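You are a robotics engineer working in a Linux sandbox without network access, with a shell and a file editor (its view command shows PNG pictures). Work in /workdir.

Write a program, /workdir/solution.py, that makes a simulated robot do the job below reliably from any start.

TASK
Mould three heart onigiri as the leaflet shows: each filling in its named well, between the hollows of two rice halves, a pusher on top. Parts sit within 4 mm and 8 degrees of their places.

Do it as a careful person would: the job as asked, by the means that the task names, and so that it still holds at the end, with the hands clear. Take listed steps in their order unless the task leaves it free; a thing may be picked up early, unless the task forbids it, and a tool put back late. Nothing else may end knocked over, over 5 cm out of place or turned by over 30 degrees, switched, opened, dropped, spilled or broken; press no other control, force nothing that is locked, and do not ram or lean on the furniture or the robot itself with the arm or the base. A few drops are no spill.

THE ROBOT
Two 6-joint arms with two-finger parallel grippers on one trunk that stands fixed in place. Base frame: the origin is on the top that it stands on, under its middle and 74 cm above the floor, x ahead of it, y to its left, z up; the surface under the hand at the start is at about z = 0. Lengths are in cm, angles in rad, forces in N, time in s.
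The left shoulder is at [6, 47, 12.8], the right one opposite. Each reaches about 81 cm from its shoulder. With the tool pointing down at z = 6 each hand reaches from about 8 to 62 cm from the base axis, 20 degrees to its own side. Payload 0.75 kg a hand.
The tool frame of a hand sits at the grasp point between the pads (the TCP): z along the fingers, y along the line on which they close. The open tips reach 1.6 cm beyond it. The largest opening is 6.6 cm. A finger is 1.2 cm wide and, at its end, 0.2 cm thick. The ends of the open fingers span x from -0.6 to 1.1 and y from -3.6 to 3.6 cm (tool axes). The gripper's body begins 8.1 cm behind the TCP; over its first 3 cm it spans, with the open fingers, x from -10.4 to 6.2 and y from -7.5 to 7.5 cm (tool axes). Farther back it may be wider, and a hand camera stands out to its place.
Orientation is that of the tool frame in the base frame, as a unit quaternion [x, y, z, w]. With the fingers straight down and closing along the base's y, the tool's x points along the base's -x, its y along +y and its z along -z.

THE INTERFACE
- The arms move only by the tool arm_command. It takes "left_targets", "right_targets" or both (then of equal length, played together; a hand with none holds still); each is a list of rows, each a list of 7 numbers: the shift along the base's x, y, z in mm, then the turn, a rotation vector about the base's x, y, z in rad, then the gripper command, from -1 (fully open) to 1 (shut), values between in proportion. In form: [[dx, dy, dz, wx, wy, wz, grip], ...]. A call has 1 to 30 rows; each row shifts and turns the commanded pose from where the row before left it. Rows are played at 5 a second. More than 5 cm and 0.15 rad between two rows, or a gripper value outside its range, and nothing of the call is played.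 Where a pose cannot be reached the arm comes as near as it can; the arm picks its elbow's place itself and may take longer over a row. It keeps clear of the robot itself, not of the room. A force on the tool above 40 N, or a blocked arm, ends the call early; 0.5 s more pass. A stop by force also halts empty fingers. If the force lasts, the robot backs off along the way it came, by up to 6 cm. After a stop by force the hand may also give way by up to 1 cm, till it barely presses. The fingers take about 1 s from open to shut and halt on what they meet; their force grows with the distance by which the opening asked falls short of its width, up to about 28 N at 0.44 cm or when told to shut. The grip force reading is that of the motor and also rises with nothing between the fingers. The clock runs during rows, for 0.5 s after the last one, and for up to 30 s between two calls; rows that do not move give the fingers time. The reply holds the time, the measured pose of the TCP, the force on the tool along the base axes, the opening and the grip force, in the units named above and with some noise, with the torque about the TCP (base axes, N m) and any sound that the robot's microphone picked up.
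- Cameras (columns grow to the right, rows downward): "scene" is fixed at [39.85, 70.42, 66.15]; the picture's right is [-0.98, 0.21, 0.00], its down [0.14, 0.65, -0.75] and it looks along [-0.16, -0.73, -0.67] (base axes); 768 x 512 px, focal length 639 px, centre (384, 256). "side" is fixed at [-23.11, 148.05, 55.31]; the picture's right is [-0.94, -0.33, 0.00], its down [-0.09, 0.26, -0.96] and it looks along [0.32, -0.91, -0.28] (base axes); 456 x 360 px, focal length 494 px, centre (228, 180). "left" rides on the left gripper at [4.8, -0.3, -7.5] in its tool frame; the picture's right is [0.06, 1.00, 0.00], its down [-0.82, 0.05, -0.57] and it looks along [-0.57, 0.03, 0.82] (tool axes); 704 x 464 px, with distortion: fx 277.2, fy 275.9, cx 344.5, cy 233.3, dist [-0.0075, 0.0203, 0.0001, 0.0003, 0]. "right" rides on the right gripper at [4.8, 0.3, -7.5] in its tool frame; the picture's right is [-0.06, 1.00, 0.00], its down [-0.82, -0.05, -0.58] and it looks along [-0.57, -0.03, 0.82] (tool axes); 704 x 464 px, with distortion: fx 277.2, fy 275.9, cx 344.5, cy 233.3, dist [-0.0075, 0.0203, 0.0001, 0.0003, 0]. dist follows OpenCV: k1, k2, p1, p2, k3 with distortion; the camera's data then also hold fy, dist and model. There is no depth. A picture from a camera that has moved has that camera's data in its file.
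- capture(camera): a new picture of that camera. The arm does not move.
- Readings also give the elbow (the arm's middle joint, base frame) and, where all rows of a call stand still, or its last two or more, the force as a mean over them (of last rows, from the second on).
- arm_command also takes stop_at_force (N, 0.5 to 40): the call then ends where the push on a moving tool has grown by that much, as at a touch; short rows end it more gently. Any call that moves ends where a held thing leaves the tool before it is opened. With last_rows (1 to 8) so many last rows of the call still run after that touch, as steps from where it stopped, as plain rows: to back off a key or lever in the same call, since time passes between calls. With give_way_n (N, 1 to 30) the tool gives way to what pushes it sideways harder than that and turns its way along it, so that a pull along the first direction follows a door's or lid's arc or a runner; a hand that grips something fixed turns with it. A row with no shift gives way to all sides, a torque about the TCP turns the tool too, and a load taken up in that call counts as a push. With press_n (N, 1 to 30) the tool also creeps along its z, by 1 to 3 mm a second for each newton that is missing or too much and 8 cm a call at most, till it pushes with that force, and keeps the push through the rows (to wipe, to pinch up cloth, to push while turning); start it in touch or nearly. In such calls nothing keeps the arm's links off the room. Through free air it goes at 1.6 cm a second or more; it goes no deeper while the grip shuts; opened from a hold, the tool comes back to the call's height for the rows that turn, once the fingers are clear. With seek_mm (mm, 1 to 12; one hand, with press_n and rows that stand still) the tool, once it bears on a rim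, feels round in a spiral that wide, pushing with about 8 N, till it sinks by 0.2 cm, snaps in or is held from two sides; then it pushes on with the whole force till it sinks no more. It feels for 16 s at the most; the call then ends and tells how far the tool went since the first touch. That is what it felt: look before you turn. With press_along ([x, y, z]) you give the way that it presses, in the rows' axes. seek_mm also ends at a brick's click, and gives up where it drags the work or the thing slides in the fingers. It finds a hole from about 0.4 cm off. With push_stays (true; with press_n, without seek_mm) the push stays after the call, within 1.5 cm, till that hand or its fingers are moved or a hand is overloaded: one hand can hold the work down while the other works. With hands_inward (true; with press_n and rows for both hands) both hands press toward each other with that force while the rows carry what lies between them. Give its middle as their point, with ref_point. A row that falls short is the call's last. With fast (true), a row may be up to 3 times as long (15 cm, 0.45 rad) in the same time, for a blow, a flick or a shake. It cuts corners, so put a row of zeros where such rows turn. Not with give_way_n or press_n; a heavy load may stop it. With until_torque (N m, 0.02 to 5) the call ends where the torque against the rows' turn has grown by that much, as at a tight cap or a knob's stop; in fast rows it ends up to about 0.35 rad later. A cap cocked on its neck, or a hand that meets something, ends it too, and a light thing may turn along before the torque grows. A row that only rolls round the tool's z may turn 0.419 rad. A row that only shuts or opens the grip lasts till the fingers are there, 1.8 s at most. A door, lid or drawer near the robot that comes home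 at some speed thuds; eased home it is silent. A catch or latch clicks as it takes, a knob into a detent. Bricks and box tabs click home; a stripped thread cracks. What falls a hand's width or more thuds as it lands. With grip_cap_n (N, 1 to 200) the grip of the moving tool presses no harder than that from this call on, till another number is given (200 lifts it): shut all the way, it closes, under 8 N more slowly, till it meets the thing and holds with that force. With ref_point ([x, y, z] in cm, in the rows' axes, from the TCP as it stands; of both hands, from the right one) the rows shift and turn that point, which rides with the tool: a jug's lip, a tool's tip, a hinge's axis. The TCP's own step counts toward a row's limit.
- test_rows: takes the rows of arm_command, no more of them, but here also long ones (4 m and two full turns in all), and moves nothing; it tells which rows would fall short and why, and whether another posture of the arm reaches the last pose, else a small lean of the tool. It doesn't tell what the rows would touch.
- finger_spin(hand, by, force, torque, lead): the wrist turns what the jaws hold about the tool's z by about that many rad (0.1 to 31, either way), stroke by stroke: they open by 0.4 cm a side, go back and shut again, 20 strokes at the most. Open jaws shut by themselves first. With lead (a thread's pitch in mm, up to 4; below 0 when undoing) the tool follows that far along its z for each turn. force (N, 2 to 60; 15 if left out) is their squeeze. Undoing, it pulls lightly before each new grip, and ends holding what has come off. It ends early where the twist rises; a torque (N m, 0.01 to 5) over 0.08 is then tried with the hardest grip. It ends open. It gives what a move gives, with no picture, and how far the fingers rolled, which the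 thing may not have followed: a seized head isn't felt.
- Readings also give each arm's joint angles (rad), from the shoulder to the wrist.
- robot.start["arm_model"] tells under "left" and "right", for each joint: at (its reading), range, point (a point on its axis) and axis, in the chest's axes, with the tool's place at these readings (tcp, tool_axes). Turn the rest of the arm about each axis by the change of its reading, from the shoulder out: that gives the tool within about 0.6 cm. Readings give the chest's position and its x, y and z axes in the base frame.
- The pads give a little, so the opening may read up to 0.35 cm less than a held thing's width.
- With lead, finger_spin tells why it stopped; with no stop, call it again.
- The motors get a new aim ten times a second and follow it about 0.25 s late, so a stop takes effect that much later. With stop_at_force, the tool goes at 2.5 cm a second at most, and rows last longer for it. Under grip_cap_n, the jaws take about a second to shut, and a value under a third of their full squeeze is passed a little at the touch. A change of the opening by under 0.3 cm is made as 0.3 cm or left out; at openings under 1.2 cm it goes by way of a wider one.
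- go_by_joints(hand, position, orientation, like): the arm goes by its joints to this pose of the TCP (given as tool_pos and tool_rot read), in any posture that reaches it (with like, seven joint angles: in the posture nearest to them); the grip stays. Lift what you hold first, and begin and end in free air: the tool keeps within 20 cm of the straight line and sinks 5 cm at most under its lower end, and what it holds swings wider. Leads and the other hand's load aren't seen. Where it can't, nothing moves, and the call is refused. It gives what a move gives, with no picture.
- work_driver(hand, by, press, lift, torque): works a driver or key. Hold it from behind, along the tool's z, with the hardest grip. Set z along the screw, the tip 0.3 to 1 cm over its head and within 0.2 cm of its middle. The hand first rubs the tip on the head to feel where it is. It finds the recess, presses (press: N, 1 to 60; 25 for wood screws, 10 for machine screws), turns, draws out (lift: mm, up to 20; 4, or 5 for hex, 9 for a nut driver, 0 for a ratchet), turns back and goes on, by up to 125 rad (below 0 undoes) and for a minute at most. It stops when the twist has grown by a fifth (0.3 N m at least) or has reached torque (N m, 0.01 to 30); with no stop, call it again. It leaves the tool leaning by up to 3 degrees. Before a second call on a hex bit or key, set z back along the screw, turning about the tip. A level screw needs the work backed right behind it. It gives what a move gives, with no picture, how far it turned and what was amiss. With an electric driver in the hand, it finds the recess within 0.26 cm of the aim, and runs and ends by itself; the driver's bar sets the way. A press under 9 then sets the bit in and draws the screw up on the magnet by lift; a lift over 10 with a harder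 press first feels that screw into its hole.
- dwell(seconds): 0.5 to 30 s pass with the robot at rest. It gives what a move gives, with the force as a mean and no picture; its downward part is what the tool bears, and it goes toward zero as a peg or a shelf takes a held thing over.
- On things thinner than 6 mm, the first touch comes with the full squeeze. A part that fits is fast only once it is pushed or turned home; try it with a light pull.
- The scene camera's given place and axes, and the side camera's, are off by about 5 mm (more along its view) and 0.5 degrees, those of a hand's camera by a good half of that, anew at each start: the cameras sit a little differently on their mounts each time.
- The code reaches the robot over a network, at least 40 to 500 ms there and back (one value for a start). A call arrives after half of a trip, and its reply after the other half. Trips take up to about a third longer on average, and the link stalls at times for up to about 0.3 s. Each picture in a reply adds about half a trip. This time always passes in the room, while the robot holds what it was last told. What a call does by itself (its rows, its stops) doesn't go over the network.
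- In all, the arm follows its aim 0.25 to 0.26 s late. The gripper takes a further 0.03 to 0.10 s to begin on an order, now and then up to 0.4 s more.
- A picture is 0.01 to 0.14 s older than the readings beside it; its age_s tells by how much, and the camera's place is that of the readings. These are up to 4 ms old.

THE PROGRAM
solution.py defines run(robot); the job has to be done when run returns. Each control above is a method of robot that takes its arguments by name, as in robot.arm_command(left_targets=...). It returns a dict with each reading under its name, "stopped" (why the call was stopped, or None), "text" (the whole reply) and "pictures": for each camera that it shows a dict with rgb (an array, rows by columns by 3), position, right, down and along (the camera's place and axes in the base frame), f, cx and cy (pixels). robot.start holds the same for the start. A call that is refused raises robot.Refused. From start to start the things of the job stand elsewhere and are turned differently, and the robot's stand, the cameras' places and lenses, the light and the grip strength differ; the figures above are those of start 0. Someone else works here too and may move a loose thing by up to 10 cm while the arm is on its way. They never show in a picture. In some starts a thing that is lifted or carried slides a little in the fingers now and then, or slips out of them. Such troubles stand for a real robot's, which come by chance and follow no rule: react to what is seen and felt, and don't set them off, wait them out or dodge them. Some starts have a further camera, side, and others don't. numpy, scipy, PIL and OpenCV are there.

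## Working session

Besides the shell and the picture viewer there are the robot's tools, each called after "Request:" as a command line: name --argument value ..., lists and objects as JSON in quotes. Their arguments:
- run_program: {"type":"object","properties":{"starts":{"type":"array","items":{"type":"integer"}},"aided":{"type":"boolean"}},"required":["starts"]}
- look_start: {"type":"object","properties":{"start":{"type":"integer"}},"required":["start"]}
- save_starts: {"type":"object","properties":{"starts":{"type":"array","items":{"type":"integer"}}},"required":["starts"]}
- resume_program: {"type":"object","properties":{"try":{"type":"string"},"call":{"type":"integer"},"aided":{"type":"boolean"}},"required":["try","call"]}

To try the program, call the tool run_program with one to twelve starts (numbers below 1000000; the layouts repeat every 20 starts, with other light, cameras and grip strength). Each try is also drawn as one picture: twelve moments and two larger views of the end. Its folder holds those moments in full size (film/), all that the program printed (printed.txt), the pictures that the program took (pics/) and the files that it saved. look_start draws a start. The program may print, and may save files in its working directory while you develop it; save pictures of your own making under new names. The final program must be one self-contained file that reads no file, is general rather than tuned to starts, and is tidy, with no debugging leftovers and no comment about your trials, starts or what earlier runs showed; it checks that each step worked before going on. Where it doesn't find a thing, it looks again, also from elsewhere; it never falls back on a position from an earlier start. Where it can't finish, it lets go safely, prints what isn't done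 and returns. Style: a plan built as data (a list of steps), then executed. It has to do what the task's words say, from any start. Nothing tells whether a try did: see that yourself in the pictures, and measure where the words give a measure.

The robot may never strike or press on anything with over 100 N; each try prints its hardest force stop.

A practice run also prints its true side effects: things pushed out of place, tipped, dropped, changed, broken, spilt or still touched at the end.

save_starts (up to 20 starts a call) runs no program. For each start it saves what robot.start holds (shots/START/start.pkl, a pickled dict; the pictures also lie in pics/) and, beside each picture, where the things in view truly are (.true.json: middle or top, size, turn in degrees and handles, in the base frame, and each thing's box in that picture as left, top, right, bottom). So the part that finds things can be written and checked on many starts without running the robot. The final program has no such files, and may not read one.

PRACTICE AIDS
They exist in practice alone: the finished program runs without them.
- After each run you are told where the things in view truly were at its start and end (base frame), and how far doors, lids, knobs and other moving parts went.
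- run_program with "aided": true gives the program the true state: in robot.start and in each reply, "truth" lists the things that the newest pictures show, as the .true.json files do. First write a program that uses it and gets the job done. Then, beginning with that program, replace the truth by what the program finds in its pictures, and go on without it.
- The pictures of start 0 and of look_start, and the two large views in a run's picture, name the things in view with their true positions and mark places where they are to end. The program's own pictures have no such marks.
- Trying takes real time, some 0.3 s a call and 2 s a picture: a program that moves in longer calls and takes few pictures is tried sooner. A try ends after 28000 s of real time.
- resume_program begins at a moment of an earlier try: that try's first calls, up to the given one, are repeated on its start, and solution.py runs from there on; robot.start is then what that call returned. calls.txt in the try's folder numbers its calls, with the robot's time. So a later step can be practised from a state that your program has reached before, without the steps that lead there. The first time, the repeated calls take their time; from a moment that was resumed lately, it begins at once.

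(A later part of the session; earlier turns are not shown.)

View /workdir/tmp/m0.png

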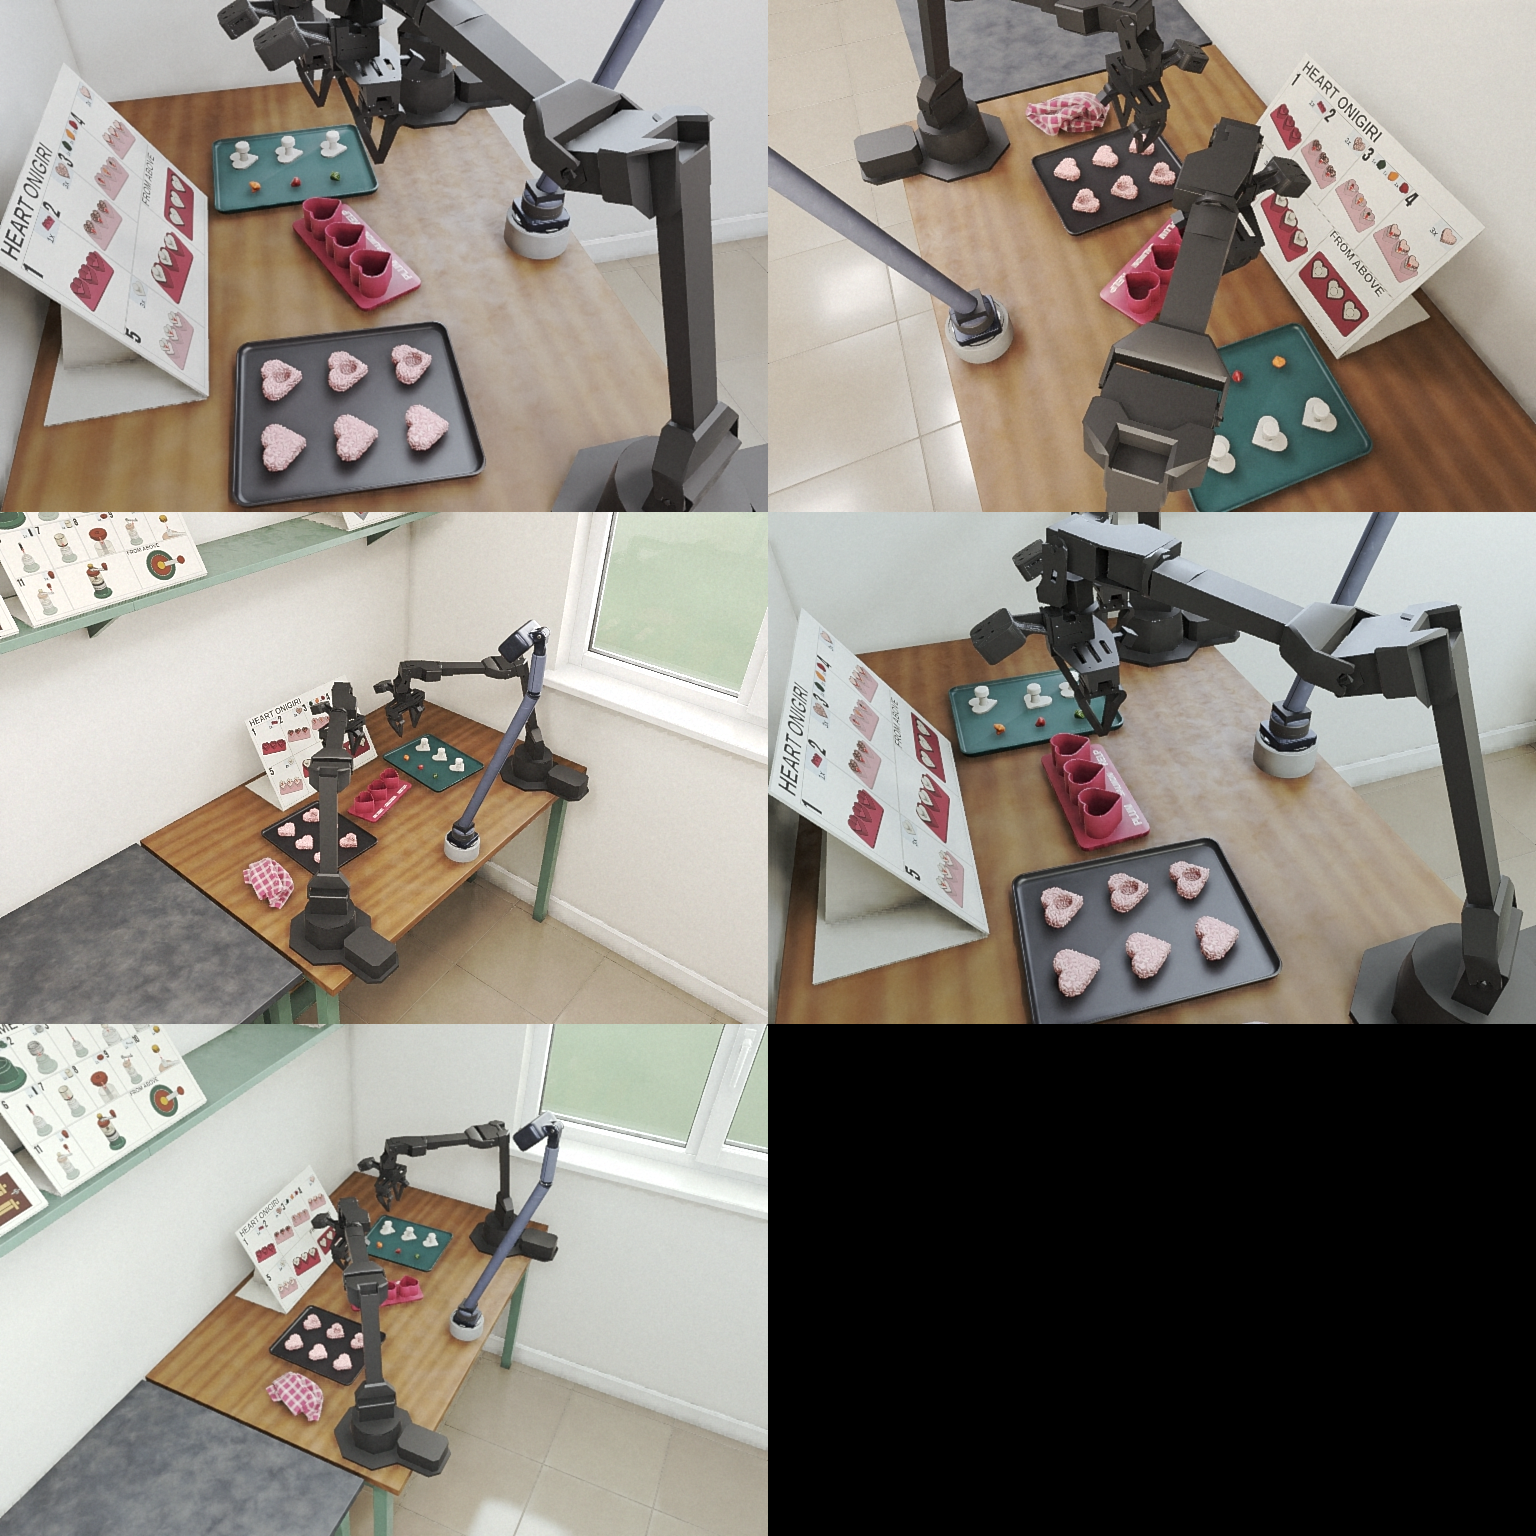

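```bash
cd /workdir; python3 -c "
from PIL import Image
import json
im=Image.new('RGB',(400*5,300*4))
for s in range(20):
    best=None
    for c in ['left','right']:
        t=json.load(open(f'shots/{s}/pics/000_{c}.true.json'))['things']
        for x in t:
            if 'mould' in x['name']:
                b=x['box'];a=(b[2]-b[0])*(b[3]-b[1])
                if best is None or a>best[0]: best=(a,c,b)
    a,c,b=best
    cx=(b[0]+b[2])//2;cy=(b[1]+b[3])//2
    im.paste(Image.open(f'shots/{s}/pics/000_{c}.png').crop((cx-200,0,cx+200,300)),((s%5)*400,(s//5)*300))
im.save('tmp/moulds.png')
"; grep -vE "tray|leaflet" tmp/layouts.txt | awk '/==/{print; next}{print}' | sed 's/\[5.5, 4.9, 1.6\]//;s/\[5.5, 4.9, 3.6\]//;s/\[1.8, 1.7, 1.6\]//;s/rice heart half/R/;s/heart pusher/P/;s/ filling//;s/triple heart mould/M/;s/\[23.2, 10.4, 5.1\]//;s/, 1.2\]/]/;s/, 2.2\]/]/' | tr -s ' ' | tr -d '\n' | sed 's/== \([0-9]*\) [^R^P]*/\n\1: /g'
```

```text
0: P [27.1, -32.5] -96.0 0 P [35.4, -32.5] -87.0 0 P [43.7, -32.5] -83.0 0 kelp [28.4, -22.7] -90.0 0 plum [35.4, -22.7] -90.0 0 R [25.5, 20.7] -90.0 0 R [26.2, 30.3] 81.0 180 R [33.8, 20.1] -99.0 0 R [34.5, 29.6] 88.0 180 R [42.1, 19.5] -92.0 0 R [42.8, 29.0] 90.0 180 salmon [42.4, -22.7] -90.0 0 M [28.9, -2.5, 2.6] -70.0 0
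1: P [26.2, -32.8] -99.0 0 P [34.5, -33.2] -90.0 0 P [42.8, -33.6] -86.0 0 kelp [28.1, -23.1] -93.0 0 plum [35.1, -23.4] -93.0 0 R [24.9, 20.3] -83.0 0 R [24.4, 29.9] 88.0 180 R [33.2, 20.8] -92.0 0 R [32.7, 30.3] 95.0 180 R [41.5, 21.2] -85.0 0 R [41.0, 30.8] 97.0 180 salmon [42.1, -23.8] -93.0 0 M [32.5, 0.9, 2.6] -150.0 0
2: P [25.3, -32.8] -103.0 0 P [33.5, -33.9] -94.0 0 P [41.8, -34.9] -90.0 0 kelp [27.9, -23.3] -97.0 0 plum [34.8, -24.2] -97.0 0 R [25.7, 19.3] -90.0 0 R [26.3, 28.9] 81.0 180 R [34.0, 18.8] -99.0 0 R [34.6, 28.4] 88.0 180 R [42.3, 18.3] -92.0 0 R [42.9, 27.9] 90.0 180 salmon [41.7, -25.0] -97.0 0 M [33.7, -2.8, 2.6] -80.0 0
3: P [27.1, -32.5] -96.0 0 P [34.7, -30.3] 138.0 0 P [43.7, -32.5] -83.0 0 kelp [28.4, -22.7] -90.0 0 plum [35.4, -22.7] -90.0 0 R [24.7, 20.0] -90.0 0 R [25.4, 29.6] 81.0 180 R [33.0, 19.4] -99.0 0 R [33.6, 29.0] 88.0 180 R [41.3, 18.9] -92.0 0 R [41.9, 28.5] 90.0 180 salmon [42.4, -22.7] -90.0 0 M [31.9, -1.7, 2.6] -88.0 0
4: P [26.5, -33.4] -94.0 0 P [34.7, -33.2] -85.0 0 P [43.0, -32.9] -81.0 0 kelp [27.4, -23.6] -88.0 0 plum [34.4, -23.4] -88.0 0 R [25.0, 20.2] -87.0 0 R [25.2, 29.8] 84.0 180 R [33.3, 20.1] -96.0 0 R [33.5, 29.6] 91.0 180 R [41.6, 19.9] -89.0 0 R [41.8, 29.5] 93.0 180 salmon [41.4, -23.1] -88.0 0 M [28.7, -2.3, 2.6] 42.0 0
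5: P [27.1, -32.5] -96.0 0 P [34.7, -31.3] 64.0 0 P [43.7, -32.5] -83.0 0 kelp [28.4, -22.7] -90.0 0 plum [35.4, -22.7] -90.0 0 R [26.4, 19.1] -80.0 0 R [25.4, 28.7] 91.0 180 R [34.6, 20.0] -89.0 0 R [33.6, 29.5] 98.0 180 R [42.9, 20.8] -82.0 0 R [41.9, 30.4] 100.0 180 salmon [42.4, -22.7] -90.0 0 M [26.9, -2.5, 2.6] -91.0 0
6: P [27.1, -32.5] -96.0 0 P [35.4, -32.5] -87.0 0 P [43.7, -32.5] -83.0 0 kelp [28.4, -22.7] -90.0 0 plum [35.4, -22.7] -90.0 0 R [25.4, 18.9] -74.0 0 R [23.5, 28.3] 97.0 180 R [33.5, 20.6] -83.0 0 R [31.6, 30.0] 104.0 180 R [41.7, 22.3] -76.0 0 R [39.7, 31.7] 106.0 180 salmon [42.4, -22.7] -90.0 0 M [28.7, -2.5, 2.6] -96.0 0
7: P [27.1, -32.5] -96.0 0 P [35.4, -32.5] -87.0 0 P [43.7, -32.5] -83.0 0 kelp [28.4, -22.7] -90.0 0 plum [36.5, -24.2] -54.0 0 R [25.0, 20.2] -85.0 0 R [24.8, 29.9] 86.0 180 R [33.1, 19.1] 16.0 0 R [33.1, 30.0] 93.0 180 R [41.6, 20.6] -87.0 0 R [41.4, 30.2] 95.0 180 salmon [42.4, -22.7] -90.0 0 M [34.9, -2.8, 2.6] -93.0 0
8: P [26.4, -34.3] -95.0 0 P [34.7, -34.2] -86.0 0 P [43.0, -34.1] -82.0 0 kelp [27.6, -24.5] -89.0 0 plum [34.6, -24.4] -89.0 0 R [25.9, 20.5] -89.0 0 R [26.3, 30.1] 82.0 180 R [34.2, 20.1] -98.0 0 R [34.6, 29.7] 89.0 180 R [42.4, 19.7] -91.0 0 R [42.9, 29.3] 91.0 180 salmon [41.6, -24.3] -89.0 0 M [31.2, -3.5, 2.6] 170.0 0
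9: P [26.2, -33.1] -92.0 0 P [34.4, -32.6] -83.0 0 P [42.7, -32.0] -79.0 0 kelp [26.8, -23.3] -86.0 0 plum [33.8, -22.8] -86.0 0 R [24.5, 20.4] -88.0 0 R [24.9, 30.0] 83.0 180 R [32.8, 20.1] -97.0 0 R [33.2, 29.7] 90.0 180 R [41.1, 19.8] -90.0 0 R [41.5, 29.3] 92.0 180 salmon [40.8, -22.3] -86.0 0 M [33.2, -1.6, 2.6] -77.0 0
10: P [27.1, -32.5] -96.0 0 P [35.4, -32.5] -87.0 0 P [43.7, -32.5] -83.0 0 kelp [28.4, -22.7] -90.0 0 plum [35.8, -23.8] 76.0 0 R [23.8, 21.3] -95.0 0 R [25.4, 30.8] 76.0 180 R [32.0, 19.9] -104.0 0 R [33.6, 29.4] 83.0 180 R [40.2, 18.6] -97.0 0 R [41.8, 28.0] 85.0 180 salmon [42.4, -22.7] -90.0 0 M [31.7, -0.6, 2.6] 15.0 0
11: P [25.6, -32.8] -93.0 0 P [33.9, -32.4] -84.0 0 P [42.2, -31.9] -80.0 0 kelp [26.4, -23.0] -87.0 0 plum [33.4, -22.6] -87.0 0 R [27.1, 19.7] -86.0 0 R [27.1, 29.3] 85.0 180 R [35.1, 22.2] 6.0 0 R [35.4, 29.3] 92.0 180 R [43.7, 19.7] -88.0 0 R [43.7, 29.3] 94.0 180 salmon [40.4, -22.2] -87.0 0 M [29.6, -1.2, 2.6] -88.0 0
12: P [25.5, -33.1] -91.0 0 P [33.3, -30.4] -95.0 0 P [42.1, -31.5] -78.0 0 kelp [25.9, -23.2] -85.0 0 plum [32.9, -22.5] -85.0 0 R [26.1, 20.3] -88.0 0 R [26.5, 29.9] 83.0 180 R [34.4, 20.0] -97.0 0 R [34.8, 29.5] 90.0 180 R [42.7, 19.6] -90.0 0 R [43.1, 29.2] 92.0 180 salmon [39.9, -21.9] -85.0 0 M [33.9, 0.9, 2.6] -29.0 0
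13: P [26.1, -32.7] -93.0 0 P [34.7, -34.0] 94.0 0 P [42.6, -31.9] -80.0 0 kelp [26.9, -22.9] -87.0 0 plum [33.4, -24.1] -102.0 0 R [27.1, 19.7] -86.0 0 R [27.1, 29.3] 85.0 180 R [35.4, 19.7] -95.0 0 R [35.4, 29.3] 92.0 180 R [43.7, 19.7] -88.0 0 R [43.7, 29.3] 94.0 180 salmon [40.9, -22.1] -87.0 0 M [29.9, -1.9, 2.6] -178.0 0
14: P [27.1, -32.5] -96.0 0 P [34.5, -33.4] 173.0 0 P [43.7, -32.5] -83.0 0 kelp [28.4, -22.7] -90.0 0 plum [35.4, -22.7] -90.0 0 R [25.6, 18.8] -81.0 0 R [24.8, 28.4] 90.0 180 R [33.9, 19.5] -90.0 0 R [33.0, 29.1] 97.0 180 R [42.1, 20.2] -83.0 0 R [41.3, 29.8] 99.0 180 salmon [42.4, -22.7] -90.0 0 M [32.2, -3.2, 2.6] -82.0 0
15: P [27.1, -32.5] -96.0 0 P [35.4, -32.5] -87.0 0 P [43.7, -32.5] -83.0 0 kelp [28.4, -22.7] -90.0 0 plum [35.4, -22.7] -90.0 0 R [25.3, 19.6] -84.0 0 R [24.9, 29.2] 87.0 180 R [33.6, 19.9] -93.0 0 R [33.2, 29.5] 94.0 180 R [41.9, 20.2] -86.0 0 R [41.5, 29.8] 96.0 180 salmon [42.4, -22.7] -90.0 0 M [28.1, -1.5, 2.6] -82.0 0
16: P [25.6, -38.2] -90.0 0 P [33.8, -37.4] -81.0 0 P [42.1, -36.6] -77.0 0 kelp [25.9, -28.4] -84.0 0 plum [32.9, -27.7] -84.0 0 R [27.1, 14.7] -86.0 0 R [27.1, 24.3] 85.0 180 R [35.4, 14.7] -95.0 0 R [35.4, 24.3] 92.0 180 R [43.7, 14.7] -88.0 0 R [43.7, 24.3] 94.0 180 salmon [39.9, -27.0] -84.0 0 M [36.4, -6.2, 2.6] -78.0 0
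17: P [25.8, -32.9] -93.0 0 P [34.6, -29.9] -105.0 0 P [42.3, -31.9] -80.0 0 kelp [26.5, -23.0] -87.0 0 plum [33.5, -22.6] -87.0 0 R [26.0, 20.0] -83.0 0 R [25.4, 29.5] 88.0 180 R [34.3, 20.5] -92.0 0 R [33.7, 30.0] 95.0 180 R [42.6, 21.0] -85.0 0 R [42.0, 30.5] 97.0 180 salmon [40.5, -22.2] -87.0 0 M [36.9, -2.5, 2.6] -89.0 0
18: P [25.7, -32.2] -101.0 0 P [34.0, -32.9] -92.0 0 P [42.3, -33.6] -88.0 0 kelp [27.9, -22.6] -95.0 0 plum [34.8, -23.2] -95.0 0 R [25.2, 20.7] -89.0 0 R [25.7, 30.3] 82.0 180 R [33.4, 20.3] -98.0 0 R [34.0, 29.8] 89.0 180 R [41.7, 19.8] -91.0 0 R [42.3, 29.4] 91.0 180 salmon [41.8, -23.7] -95.0 0 M [32.7, -3.0, 2.6] -90.0 0
19: P [26.6, -33.0] -96.0 0 P [34.9, -33.0] -87.0 0 P [43.2, -33.0] -83.0 0 kelp [27.9, -23.2] -90.0 0 plum [34.9, -23.2] -90.0 0 R [25.4, 19.8] -86.0 0 R [25.3, 29.4] 85.0 180 R [33.7, 19.9] -95.0 0 R [33.6, 29.5] 92.0 180 R [42.0, 19.9] -88.0 0 R [41.9, 29.5] 94.0 180 salmon [41.9, -23.2] -90.0 0 M [37.0, -0.2, 2.6] -91.0 0
```

View /workdir/tmp/moulds.png

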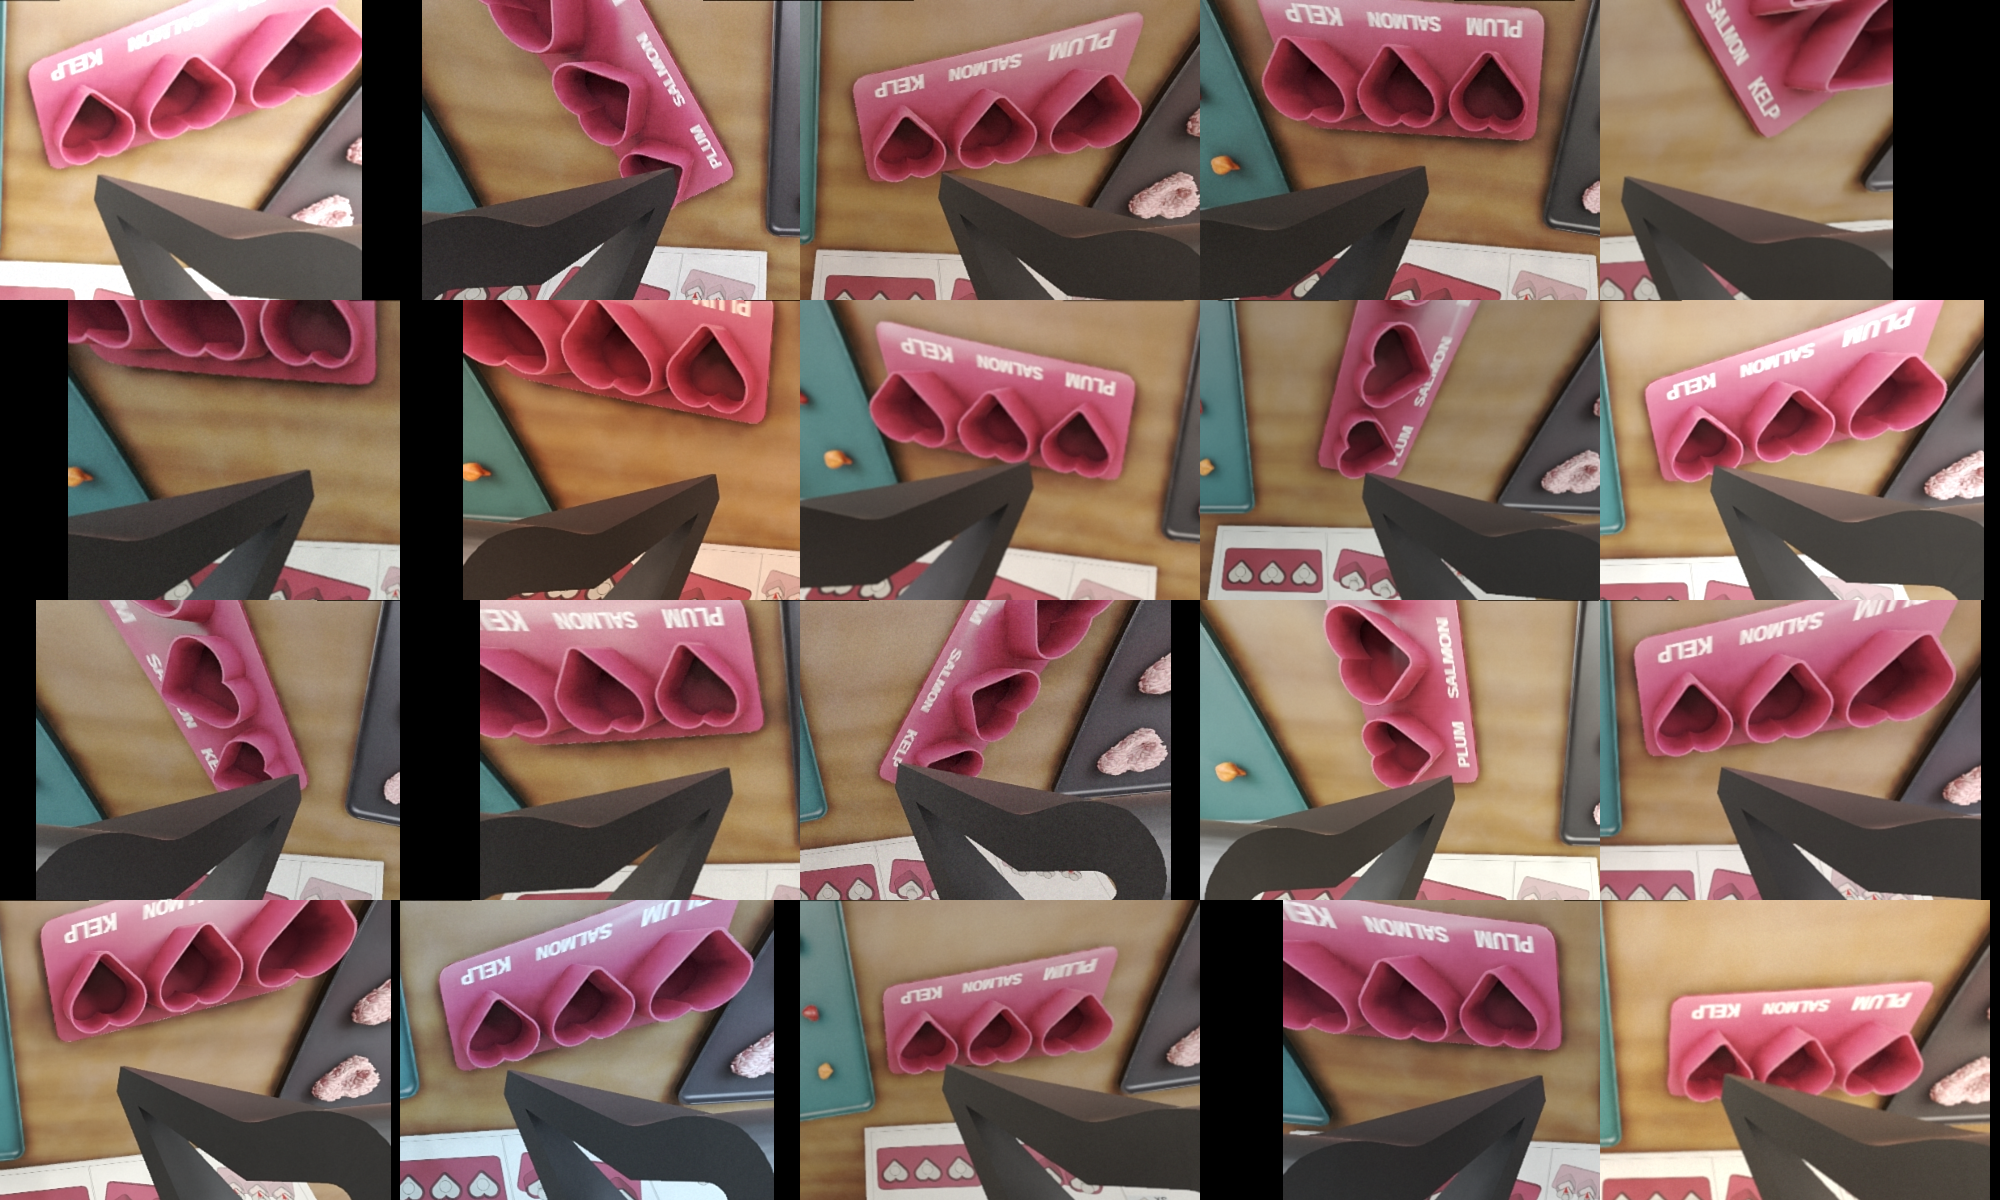

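```bash
cd /workdir; python3 -c "
from PIL import Image
import json
L=[]
for s in range(20):
    t=json.load(open(f'shots/{s}/pics/000_scene.true.json'))['things']
    for x in t:
        if 'leaflet' in x['name']:
            b=x['box'];print(s,b,(b[2]-b[0])*(b[3]-b[1]))
im=Image.new('RGB',(1800,1400))
for i,s in enumerate([5,10,15,9]):
    t=json.load(open(f'shots/{s}/pics/000_scene.true.json'))['things']
    b=[x['box'] for x in t if 'leaflet' in x['name']][0]
    c=Image.open(f'shots/{s}/pics/000_scene.png').crop(b)
    k=min(900/c.width,700/c.height)
    im.paste(c.resize((int(c.width*k),int(c.height*k)),Image.LANCZOS),((i%2)*900,(i//2)*700))
im.save('tmp/leaf.png')
"
```

```text
0 [0, 62, 208, 427] 75920
1 [471, 53, 718, 359] 75582
2 [244, 163, 377, 299] 18088
3 [0, 95, 221, 473] 83538
4 [235, 141, 341, 290] 15794
5 [376, 91, 601, 342] 56475
6 [109, 91, 272, 402] 50693
7 [460, 22, 745, 363] 97185
8 [477, 0, 747, 325] 87750
9 [343, 0, 675, 176] 58432
10 [429, 49, 751, 335] 92092
11 [320, 0, 655, 191] 63985
12 [0, 128, 215, 477] 75035
13 [0, 69, 274, 366] 81378
14 [279, 42, 472, 198] 30108
15 [400, 75, 709, 280] 63345
16 [418, 51, 684, 322] 72086
17 [0, 130, 141, 485] 50055
18 [208, 134, 372, 306] 28208
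19 [240, 138, 368, 283] 18560
```

View /workdir/tmp/leaf.png

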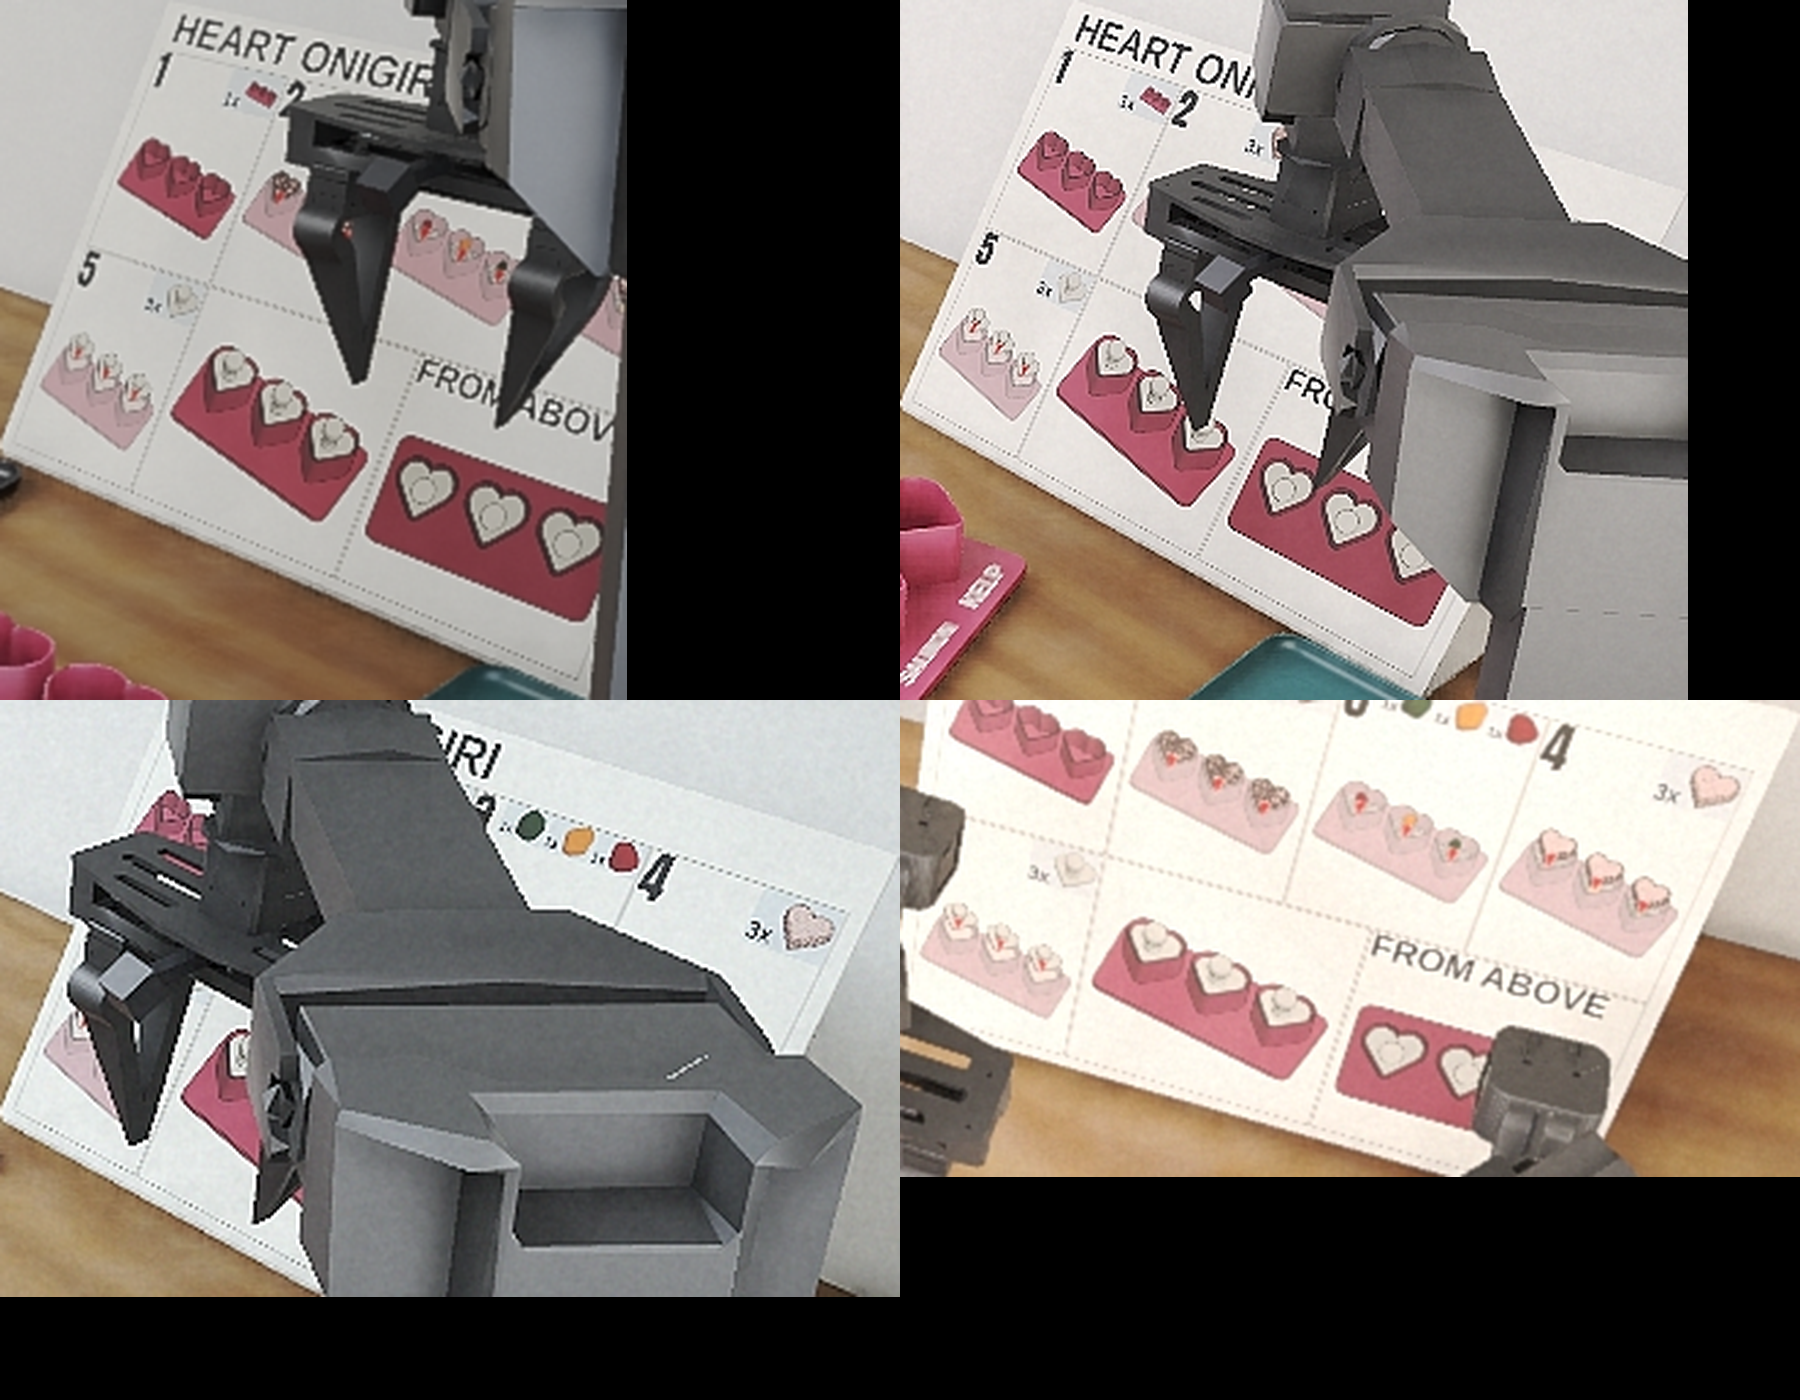

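```bash
cd /workdir; cat > solution.py <<'EOF'
import numpy as np, pickle, time
from scipy.spatial.transform import Rotation as Rot
DOWN = np.array([[-1,0,0],[0,1,0],[0,0,-1.]])
def Rz(a): return Rot.from_euler('z',a,degrees=True).as_matrix()
def Ry(a): return Rot.from_euler('y',a,degrees=True).as_matrix()
LOG=[]
class Arm:
    def __init__(s, robot, side):
        s.robot=robot; s.side=side; s.last=robot.start
        s.p=np.array(s.last[side+'_tool_pos'],float); s.R=Rot.from_quat(s.last[side+'_tool_rot']).as_matrix(); s.g=-1
    def go(s,p,R,g=None,step=3.0,**kw):
        if g is not None: s.g=g
        d=np.array(p,float)-s.p; w=Rot.from_matrix(R@s.R.T).as_rotvec()
        n=int(max(1,np.ceil(np.linalg.norm(d)/step),np.ceil(np.linalg.norm(w)/0.14)))
        rows=[list(d*10/n)+list(w/n)+[s.g]]*n+[[0]*6+[s.g]]*2
        t=time.time()
        r=s.robot.arm_command(**{s.side+'_targets':[[float(x) for x in q] for q in rows]},**kw)
        s.p=np.array(p,float); s.R=R; s.last=r
        print('go',s.side,np.round(p,2),'->',r[s.side+'_tool_pos'],np.round(Rot.from_matrix(Rot.from_quat(r[s.side+'_tool_rot']).as_matrix()@R.T).as_rotvec(degrees=True),2),r['stopped'],r[s.side+'_contact_force'],list(r['pictures']),round(time.time()-t,2),r['time_s'])
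        return r
    def look(s,tag):
        r=s.robot.capture(camera=s.side)
        LOG.append((tag,s.side,r)); return r
def run(robot):
    print(robot.start.keys()); print(robot.start['truth'])
    L=Arm(robot,'left'); R=Arm(robot,'right')
    r=R.go([30,-30,20],DOWN); print(r['text']); print(r.keys())
    r=R.look('a'); print(r['text']); print(r.keys())
    M=np.array([28.9,-2.5])
    for p,yaw,pitch in [([30,-2.5,20],0,0),([30,-2.5,12],0,0),([30,-2.5,12],20,0),([28,-2.5,16],20,25),([28,-2.5,10],20,25),([28,-2.5,9],20,0),([29,-2.5,12],-70,0),([29,-2.5,12],90,0)]:
        L.go(p,Rz(yaw)@Ry(pitch)@DOWN); L.look('m')
    for p,yaw,pitch in [([36,24,18],0,0),([36,20,8],0,0),([36,29.6,8],0,0),([33,20,8],0,25),([33,29.6,8],0,25),([33.8,20.1,5],0,0)]:
        L.go(p,Rz(yaw)@Ry(pitch)@DOWN); L.look('r')
    L.go([33.8,20.1,15],DOWN)
    for g in [-0.5,0,0.5,1]:
        L.go([33.8,20.1,15],DOWN,g);L.go([33.8,20.1,15],DOWN,g); L.look('g')
    for p,yaw,pitch in [([37,-28,18],0,0),([37,-22.7,7],0,0),([37,-32.5,9],0,0),([35,-32.5,9],0,25),([35,-22.7,6],0,25),([31,-32.5,7],0,-15)]:
        R.go(p,Rz(yaw)@Ry(pitch)@DOWN); R.look('p')
    R.go([35,-30,18],DOWN)
    pickle.dump(LOG,open('log.pkl','wb'))
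EOF
```

```text
(no output)
```

Request:
run_program --starts '[0]' --aided true

```text
start 0: the program ran to its end; ended at 64 s after 56 calls; force stops 0; side effects: none; picture: runs/002_start0/film.png
truly, at the start (base frame, cm): triple heart mould middle [28.9, -2.5, 2.6], turned -70.0 degrees; rice heart half middle [25.5, 20.7, 1.2], turned -90.0 degrees; rice heart half middle [26.2, 30.3, 1.2], turned 81.0 degrees; plum filling middle [35.4, -22.7, 1.2], turned -90.0 degrees; heart pusher middle [27.1, -32.5, 2.2], turned -96.0 degrees; rice heart half middle [33.8, 20.1, 1.2], turned -99.0 degrees; rice heart half middle [34.5, 29.6, 1.2], turned 88.0 degrees; salmon filling middle [42.4, -22.7, 1.2], turned -90.0 degrees; heart pusher middle [35.4, -32.5, 2.2], turned -87.0 degrees; rice heart half middle [42.1, 19.5, 1.2], turned -92.0 degrees; rice heart half middle [42.8, 29.0, 1.2], turned 90.0 degrees; kelp filling middle [28.4, -22.7, 1.2], turned -90.0 degrees; heart pusher middle [43.7, -32.5, 2.2], turned -83.0 degrees; teal filling tray middle [35.4, -28.5, 0.7], turned -90.0 degrees; black rice tray middle [34.2, 24.9, 0.7], turned -94.0 degrees; onigiri leaflet middle [60.6, -1.5, 13.3], turned -91.0 degrees
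truly, at the end (base frame, cm): triple heart mould middle [28.9, -2.5, 2.6], turned -70.0 degrees; rice heart half middle [25.5, 20.7, 1.2], turned -90.0 degrees; rice heart half middle [26.2, 30.3, 1.2], turned 81.0 degrees; plum filling middle [35.4, -22.7, 1.2], turned -90.0 degrees; heart pusher middle [27.1, -32.5, 2.2], turned -96.0 degrees; rice heart half middle [33.8, 20.1, 1.2], turned -99.0 degrees; rice heart half middle [34.5, 29.6, 1.2], turned 88.0 degrees; salmon filling middle [42.4, -22.7, 1.2], turned -90.0 degrees; heart pusher middle [35.4, -32.5, 2.2], turned -87.0 degrees; rice heart half middle [42.1, 19.5, 1.2], turned -92.0 degrees; rice heart half middle [42.8, 29.0, 1.2], turned 90.0 degrees; kelp filling middle [28.4, -22.7, 1.2], turned -90.0 degrees; heart pusher middle [43.7, -32.5, 2.2], turned -83.0 degrees; black rice tray middle [34.2, 24.9, 0.7], turned -94.0 degrees; teal filling tray middle [35.4, -28.5, 0.7], turned -90.0 degrees; napkin middle [31.1, 45.6, 2.3], its own corners [[32.0, 44.0, 0.1], [40.3, 47.2, 0.2], [25.2, 47.5, 5.3], [21.7, 49.9, 0.1]], 15% lying open
 -2.5 12. ] -> [28.42, -1.23, 12.01] [0.64 1.51 0.2 ] None [-4.1, 9.5, -2.6] [] 8.29 17.0
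go left [29.  -2.5 12. ] -> [28.64, -1.18, 12.55] [ 1.46 -0.49 -0.16] None [-4.2, 8.4, -1.3] [] 14.61 22.2
go left [36 24 18] -> [35.82, 24.96, 18.14] [0.11 0.8  0.23] None [6.8, -6.2, 2.3] [] 10.08 25.9
go left [36 20  8] -> [35.59, 21.26, 9.41] [-0.8  -0.34  0.23] None [0.6, 0.4, 2.5] [] 5.32 27.9
go left [36.  29.6  8. ] -> [35.44, 30.79, 8.4] [ 0.11  1.03 -0.11] None [6.9, -5.0, -0.7] [] 5.5 30.0
go left [33 20  8] -> [32.61, 21.69, 8.9] [-0.48 -0.4   0.46] None [-6.9, 5.3, -1.4] [] 5.24 32.0
go left [33.  29.6  8. ] -> [32.38, 30.76, 8.5] [-0.12  1.13  0.5 ] None [6.7, -3.6, -1.0] [] 5.59 34.0
go left [33.8 20.1  5. ] -> [33.36, 21.5, 5.68] [-0.46  0.46  0.  ] None [3.4, -2.7, 0.9] [] 6.66 36.1
go left [33.8 20.1 15. ] -> [33.3, 21.65, 14.77] [ 0.57  1.15 -0.11] None [1.2, -0.4, -5.5] [] 6.43 38.1
go left [33.8 20.1 15. ] -> [33.34, 21.63, 14.99] [ 0.57  1.15 -0.11] None [0.3, 0.4, -3.8] [] 4.69 39.5
go left [33.8 20.1 15. ] -> [33.35, 21.61, 15.04] [ 0.46  1.15 -0.11] None [0.7, 1.0, -4.1] [] 4.36 40.8
go left [33.8 20.1 15. ] -> [33.35, 21.59, 15.09] [ 0.46  1.03 -0.11] None [3.1, -2.9, -1.8] [] 4.39 42.4
go left [33.8 20.1 15. ] -> [33.34, 21.58, 15.11] [ 0.46  1.03 -0.11] None [3.2, -2.3, -1.0] [] 3.81 43.6
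go left [33.8 20.1 15. ] -> [33.36, 21.58, 15.15] [ 0.46  0.92 -0.23] None [3.5, -2.6, -1.6] [] 4.87 45.3
go left [33.8 20.1 15. ] -> [33.36, 21.58, 15.17] [ 0.46  0.92 -0.23] None [3.0, -2.5, -0.2] [] 4.91 46.6
go left [33.8 20.1 15. ] -> [33.37, 21.58, 15.19] [ 0.46  0.8  -0.23] None [4.6, -3.2, -0.1] [] 4.64 48.2
go left [33.8 20.1 15. ] -> [33.33, 21.58, 15.19] [ 0.34  0.8  -0.23] None [4.0, -3.4, -0.9] [] 4.04 49.5
go right [ 37 -28  18] -> [36.49, -28.23, 18.17] [0.23 0.11 0.11] None [-5.9, -2.6, -1.7] [] 4.93 51.3
go right [ 37.  -22.7   7. ] -> [36.95, -22.96, 7.72] [ 0.57 -0.46  0.11] None [0.8, 0.1, 3.9] [] 6.92 53.5
go right [ 37.  -32.5   9. ] -> [37.04, -32.5, 8.74] [0.   0.69 0.23] None [7.2, 3.9, -1.1] [] 5.98 55.5
go right [ 35.  -32.5   9. ] -> [34.72, -32.68, 9.44] [ 0.53 -0.29 -0.24] None [-7.2, -1.6, -1.1] [] 5.5 57.6
go right [ 35.  -22.7   6. ] -> [34.73, -23.16, 6.45] [ 0.31  0.07 -0.19] None [-5.3, -5.8, 0.7] [] 5.83 59.6
go right [ 31.  -32.5   7. ] -> [30.82, -32.68, 7.07] [-0.13  0.75  0.1 ] None [6.4, 4.4, -0.3] [] 6.45 61.9
go right [ 35 -30  18] -> [34.74, -30.2, 18.17] [ 0.34 -0.11  0.23] None [-6.5, -2.9, -3.7] [] 6.03 63.9
```

```bash
cd /workdir; ls runs/002_start0 runs/002_start0/pics | head -40; cut -c1-700 runs/002_start0/printed.txt | head -60; head -8 runs/002_start0/calls.txt | cut -c1-300
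```

```text
runs/002_start0:
calls.txt
film
film.png
log.pkl
pics
printed.txt
solution.py

runs/002_start0/pics:
000_left.json
000_left.png
000_right.json
000_right.png
000_scene.json
000_scene.png
000_side.json
000_side.png
002_right.json
002_right.png
004_left.json
004_left.png
007_left.json
007_left.png
009_left.json
009_left.png
011_left.json
011_left.png
014_left.json
014_left.png
016_left.json
016_left.png
019_left.json
019_left.png
022_left.json
022_left.png
024_left.json
024_left.png
027_left.json
027_left.png
dict_keys(['stopped', 'text', 'time_s', 'left_tool_pos', 'left_tool_rot', 'left_contact_force', 'left_ft_torque', 'left_grip_width', 'left_gripper_force', 'left_joint angles', 'left_elbow', 'right_tool_pos', 'right_tool_rot', 'right_contact_force', 'right_ft_torque', 'right_grip_width', 'right_gripper_force', 'right_joint angles', 'right_elbow', 'chest position', 'chest axes', 'truth', 'pictures', 'arm_model'])
[{'name': 'triple heart mould', 'centre': [28.9, -2.5, 2.6], 'size': [23.2, 10.4, 5.1], 'yaw': -70.0, 'tilt': 0, 'foot_top_z': [0.0, 5.1]}, {'name': 'rice heart half', 'centre': [25.5, 20.7, 1.2], 'size': [5.5, 4.9, 1.6], 'yaw': -90.0, 'tilt': 0, 'foot_top_z': [0.4, 2.0]}, {'name': 'rice heart half', 'centre': [26.2, 30.3, 1.2], 'size': [5.5, 4.9, 1.6], 'yaw': 81.0, 'tilt': 180, 'foot_top_z': [0.4, 2.0]}, {'name': 'plum filling', 'centre': [35.4, -22.7, 1.2], 'size': [1.8, 1.7, 1.6], 'yaw': -90.0, 'tilt': 0, 'foot_top_z': [0.4, 2.0]}, {'name': 'heart pusher', 'centre': [27.1, -32.5, 2.2], 'size': [5.5, 4.9, 3.6], 'yaw': -96.0, 'tilt': 0, 'foot_top_z': [0.4, 4.0]}, {'name': 'rice heart half',
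go right [ 30 -30  20] -> [30.05, -29.99, 19.89] [-0.46  0.69  0.23] None [6.2, 5.2, 2.7] [] 4.11 2.0
time_s: 2.0
left_tool_pos: [27.84, 8.33, 27.7]
left_tool_rot: [0.0, 1.0, 0.005, -0.003]
left_contact_force: [1.3, -2.5, 0.7]
left_mean force: [1.25, -2.62, 2.53]
left_ft_torque: [0.16, 0.08, 0.02]
left_grip_width: 6.6
left_gripper_force: 0.1
left_joint angles: [1.056, 0.353, 0.0, 0.922, 0.0, 1.88, 1.056]
left_elbow: [13.8, 33.09, 38.91]
right_tool_pos: [30.05, -29.99, 19.89]
right_tool_rot: [-0.002, 1.0, -0.004, -0.006]
right_contact_force: [6.2, 5.2, 2.7]
right_mean force: [5.61, 4.05, 2.91]
right_ft_torque: [-0.14, 0.13, 0.03]
right_grip_width: 6.6
right_gripper_force: 0.1
right_joint angles: [0.614, -0.197, 0.0, 1.887, 0.002, 1.468, 0.611]
right_elbow: [5.89, -46.99, 43.41]
right joints allow a turn about the tool's z of: [2.443, -3.665]
chest position: [0.0, 0.0, 12.8]
chest axes: [[1.0, 0.0, 0.0], [0.0, 1.0, 0.0], [0.0, 0.0, 1.0]]
dict_keys(['stopped', 'text', 'time_s', 'left_tool_pos', 'left_tool_rot', 'left_contact_force', 'left_mean force', 'left_ft_torque', 'left_grip_width', 'left_gripper_force', 'left_joint angles', 'left_elbow', 'right_tool_pos', 'right_tool_rot', 'right_contact_force', 'right_mean force', 'right_ft_torque', 'right_grip_width', 'right_gripper_force', 'right_joint angles', 'right_elbow', "right joints allow a turn about the tool's z of", 'chest position', 'chest axes', 'truth', 'pictures'])
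taken
dict_keys(['stopped', 'text', 'taken', 'truth', 'pictures'])
go left [30.  -2.5 20. ] -> [29.72, -1.26, 20.9] [-0.23 -0.23 -0.11] None [-2.0, 4.3, -0.2] [] 3.41 3.9
go left [30.  -2.5 12. ] -> [29.52, -1.09, 10.77] [ 1.6   0.69 -0.11] None [7.6, -15.0, 1.9] [] 3.68 5.8
go left [30.  -2.5 12. ] -> [29.64, -1.12, 11.2] [ 1.45  0.37 -0.08] None [2.5, -3.0, -0.9] [] 3.41 7.7
go left [28.  -2.5 16. ] -> [27.61, -1.28, 16.84] [ 0.05 -0.82  0.33] None [-5.6, 9.3, -2.0] [] 3.84 9.7
go left [28.  -2.5 10. ] -> [27.5, -1.29, 10.23] [ 0.54 -0.28  0.3 ] None [3.6, -6.8, 2.6] [] 3.64 11.3
go left [28.  -2.5  9. ] -> [27.64, -1.12, 7.85] [ 1.71  0.19 -0.19] None [5.6, -9.8, -0.9] [] 5.03 13.4
go left [29.  -2.5 12. ] -> [28.42, -1.23, 12.01] [0.64 1.51 0.2 ] None [-4.1, 9.5, -2.6] [] 8.29 17.0
go left [29.  -2.5 12. ] -> [28.64, -1.18, 12.55] [ 1.46 -0.49 -0.16] None [-4.2, 8.4, -1.3] [] 14.61 22.2
go left [36 24 18] -> [35.82, 24.96, 18.14] [0.11 0.8  0.23] None [6.8, -6.2, 2.3] [] 10.08 25.9
go left [36 20  8] -> [35.59, 21.26, 9.41] [-0.8  -0.34  0.23] None [0.6, 0.4, 2.5] [] 5.32 27.9
go left [36.  29.6  8. ] -> [35.44, 30.79, 8.4] [ 0.11  1.03 -0.11] None [6.9, -5.0, -0.7] [] 5.5 30.0
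go left [33 20  8] -> [32.61, 21.69, 8.9] [-0.48 -0.4   0.46] None [-6.9, 5.3, -1.4] [] 5.24 32.0
go left [33.  29.6  8. ] -> [32.38, 30.76, 8.5] [-0.12  1.13  0.5 ] None [6.7, -3.6, -1.0] [] 5.59 34.0
go left [33.8 20.1  5. ] -> [33.36, 21.5, 5.68] [-0.46  0.46  0.  ] None [3.4, -2.7, 0.9] [] 6.66 36.1
go left [33.8 20.1 15. ] -> [33.3, 21.65, 14.77] [ 0.57  1.15 -0.11] None [1.2, -0.4, -5.5] [] 6.43 38.1
go left [33.8 20.1 15. ] -> [33.34, 21.63, 14.99] [ 0.57  1.15 -0.11] None [0.3, 0.4, -3.8] [] 4.69 39.5
go left [33.8 20.1 15. ] -> [33.35, 21.61, 15.04] [ 0.46  1.15 -0.11] None [0.7, 1.0, -4.1] [] 4.36 40.8
go left [33.8 20.1 15. ] -> [33.35, 21.59, 15.09] [ 0.46  1.03 -0.11] None [3.1, -2.9, -1.8] [] 4.39 42.4
go left [33.8 20.1 15. ] -> [33.34, 21.58, 15.11] [ 0.46  1.03 -0.11] None [3.2, -2.3, -1.0] [] 3.81 43.6
go left [33.8 20.1 15. ] -> [33.36, 21.58, 15.15] [ 0.46  0.92 -0.23] None [3.5, -2.6, -1.6] [] 4.87 45.3
go left [33.8 20.1 15. ] -> [33.36, 21.58, 15.17] [ 0.46  0.92 -0.23] None [3.0, -2.5, -0.2] [] 4.91 46.6
go left [33.8 20.1 15. ] -> [33.37, 21.58, 15.19] [ 0.46  0.8  -0.23] None [4.6, -3.2, -0.1] [] 4.64 48.2
go left [33.8 20.1 15. ] -> [33.33, 21.58, 15.19] [ 0.34  0.8  -0.23] None [4.0, -3.4, -0.9] [] 4.04 49.5
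go right [ 37 -28  18] -> [36.49, -28.23, 18.17] [0.23 0.11 0.11] None [-5.9, -2.6, -1.7] [] 4.93 51.3
go right [ 37.  -22.7   7. ] -> [36.95, -22.96, 7.72] [ 0.57 -0.46  0.11] None [0.8, 0.1, 3.9] [] 6.92 53.5
go right [ 37.  -32.5   9. ] -> [37.04, -32.5, 8.74] [0.   0.69 0.23] None [7.2, 3.9, -1.1] [] 5.98 55.5
go right [ 35.  -32.5   9. ] -> [34.72, -32.68, 9.44] [ 0.53 -0.29 -0.24] None [-7.2, -1.6, -1.1] [] 5.5 57.6
go right [ 35.  -22.7   6. ] -> [34.73, -23.16, 6.45] [ 0.31  0.07 -0.19] None [-5.3, -5.8, 0.7] [] 5.83 59.6
go right [ 31.  -32.5   7. ] -> [30.82, -32.68, 7.07] [-0.13  0.75  0.1 ] None [6.4, 4.4, -0.3] [] 6.45 61.9
go right [ 35 -30  18] -> [34.74, -30.2, 18.17] [ 0.34 -0.11  0.23] None [-6.5, -2.9, -3.7] [] 6.03 63.9
1 2.0 s arm_command
2 2.2 s capture
3 3.9 s arm_command
4 4.0 s capture
5 5.8 s arm_command
6 6.0 s capture
7 7.7 s arm_command
8 7.8 s capture
```

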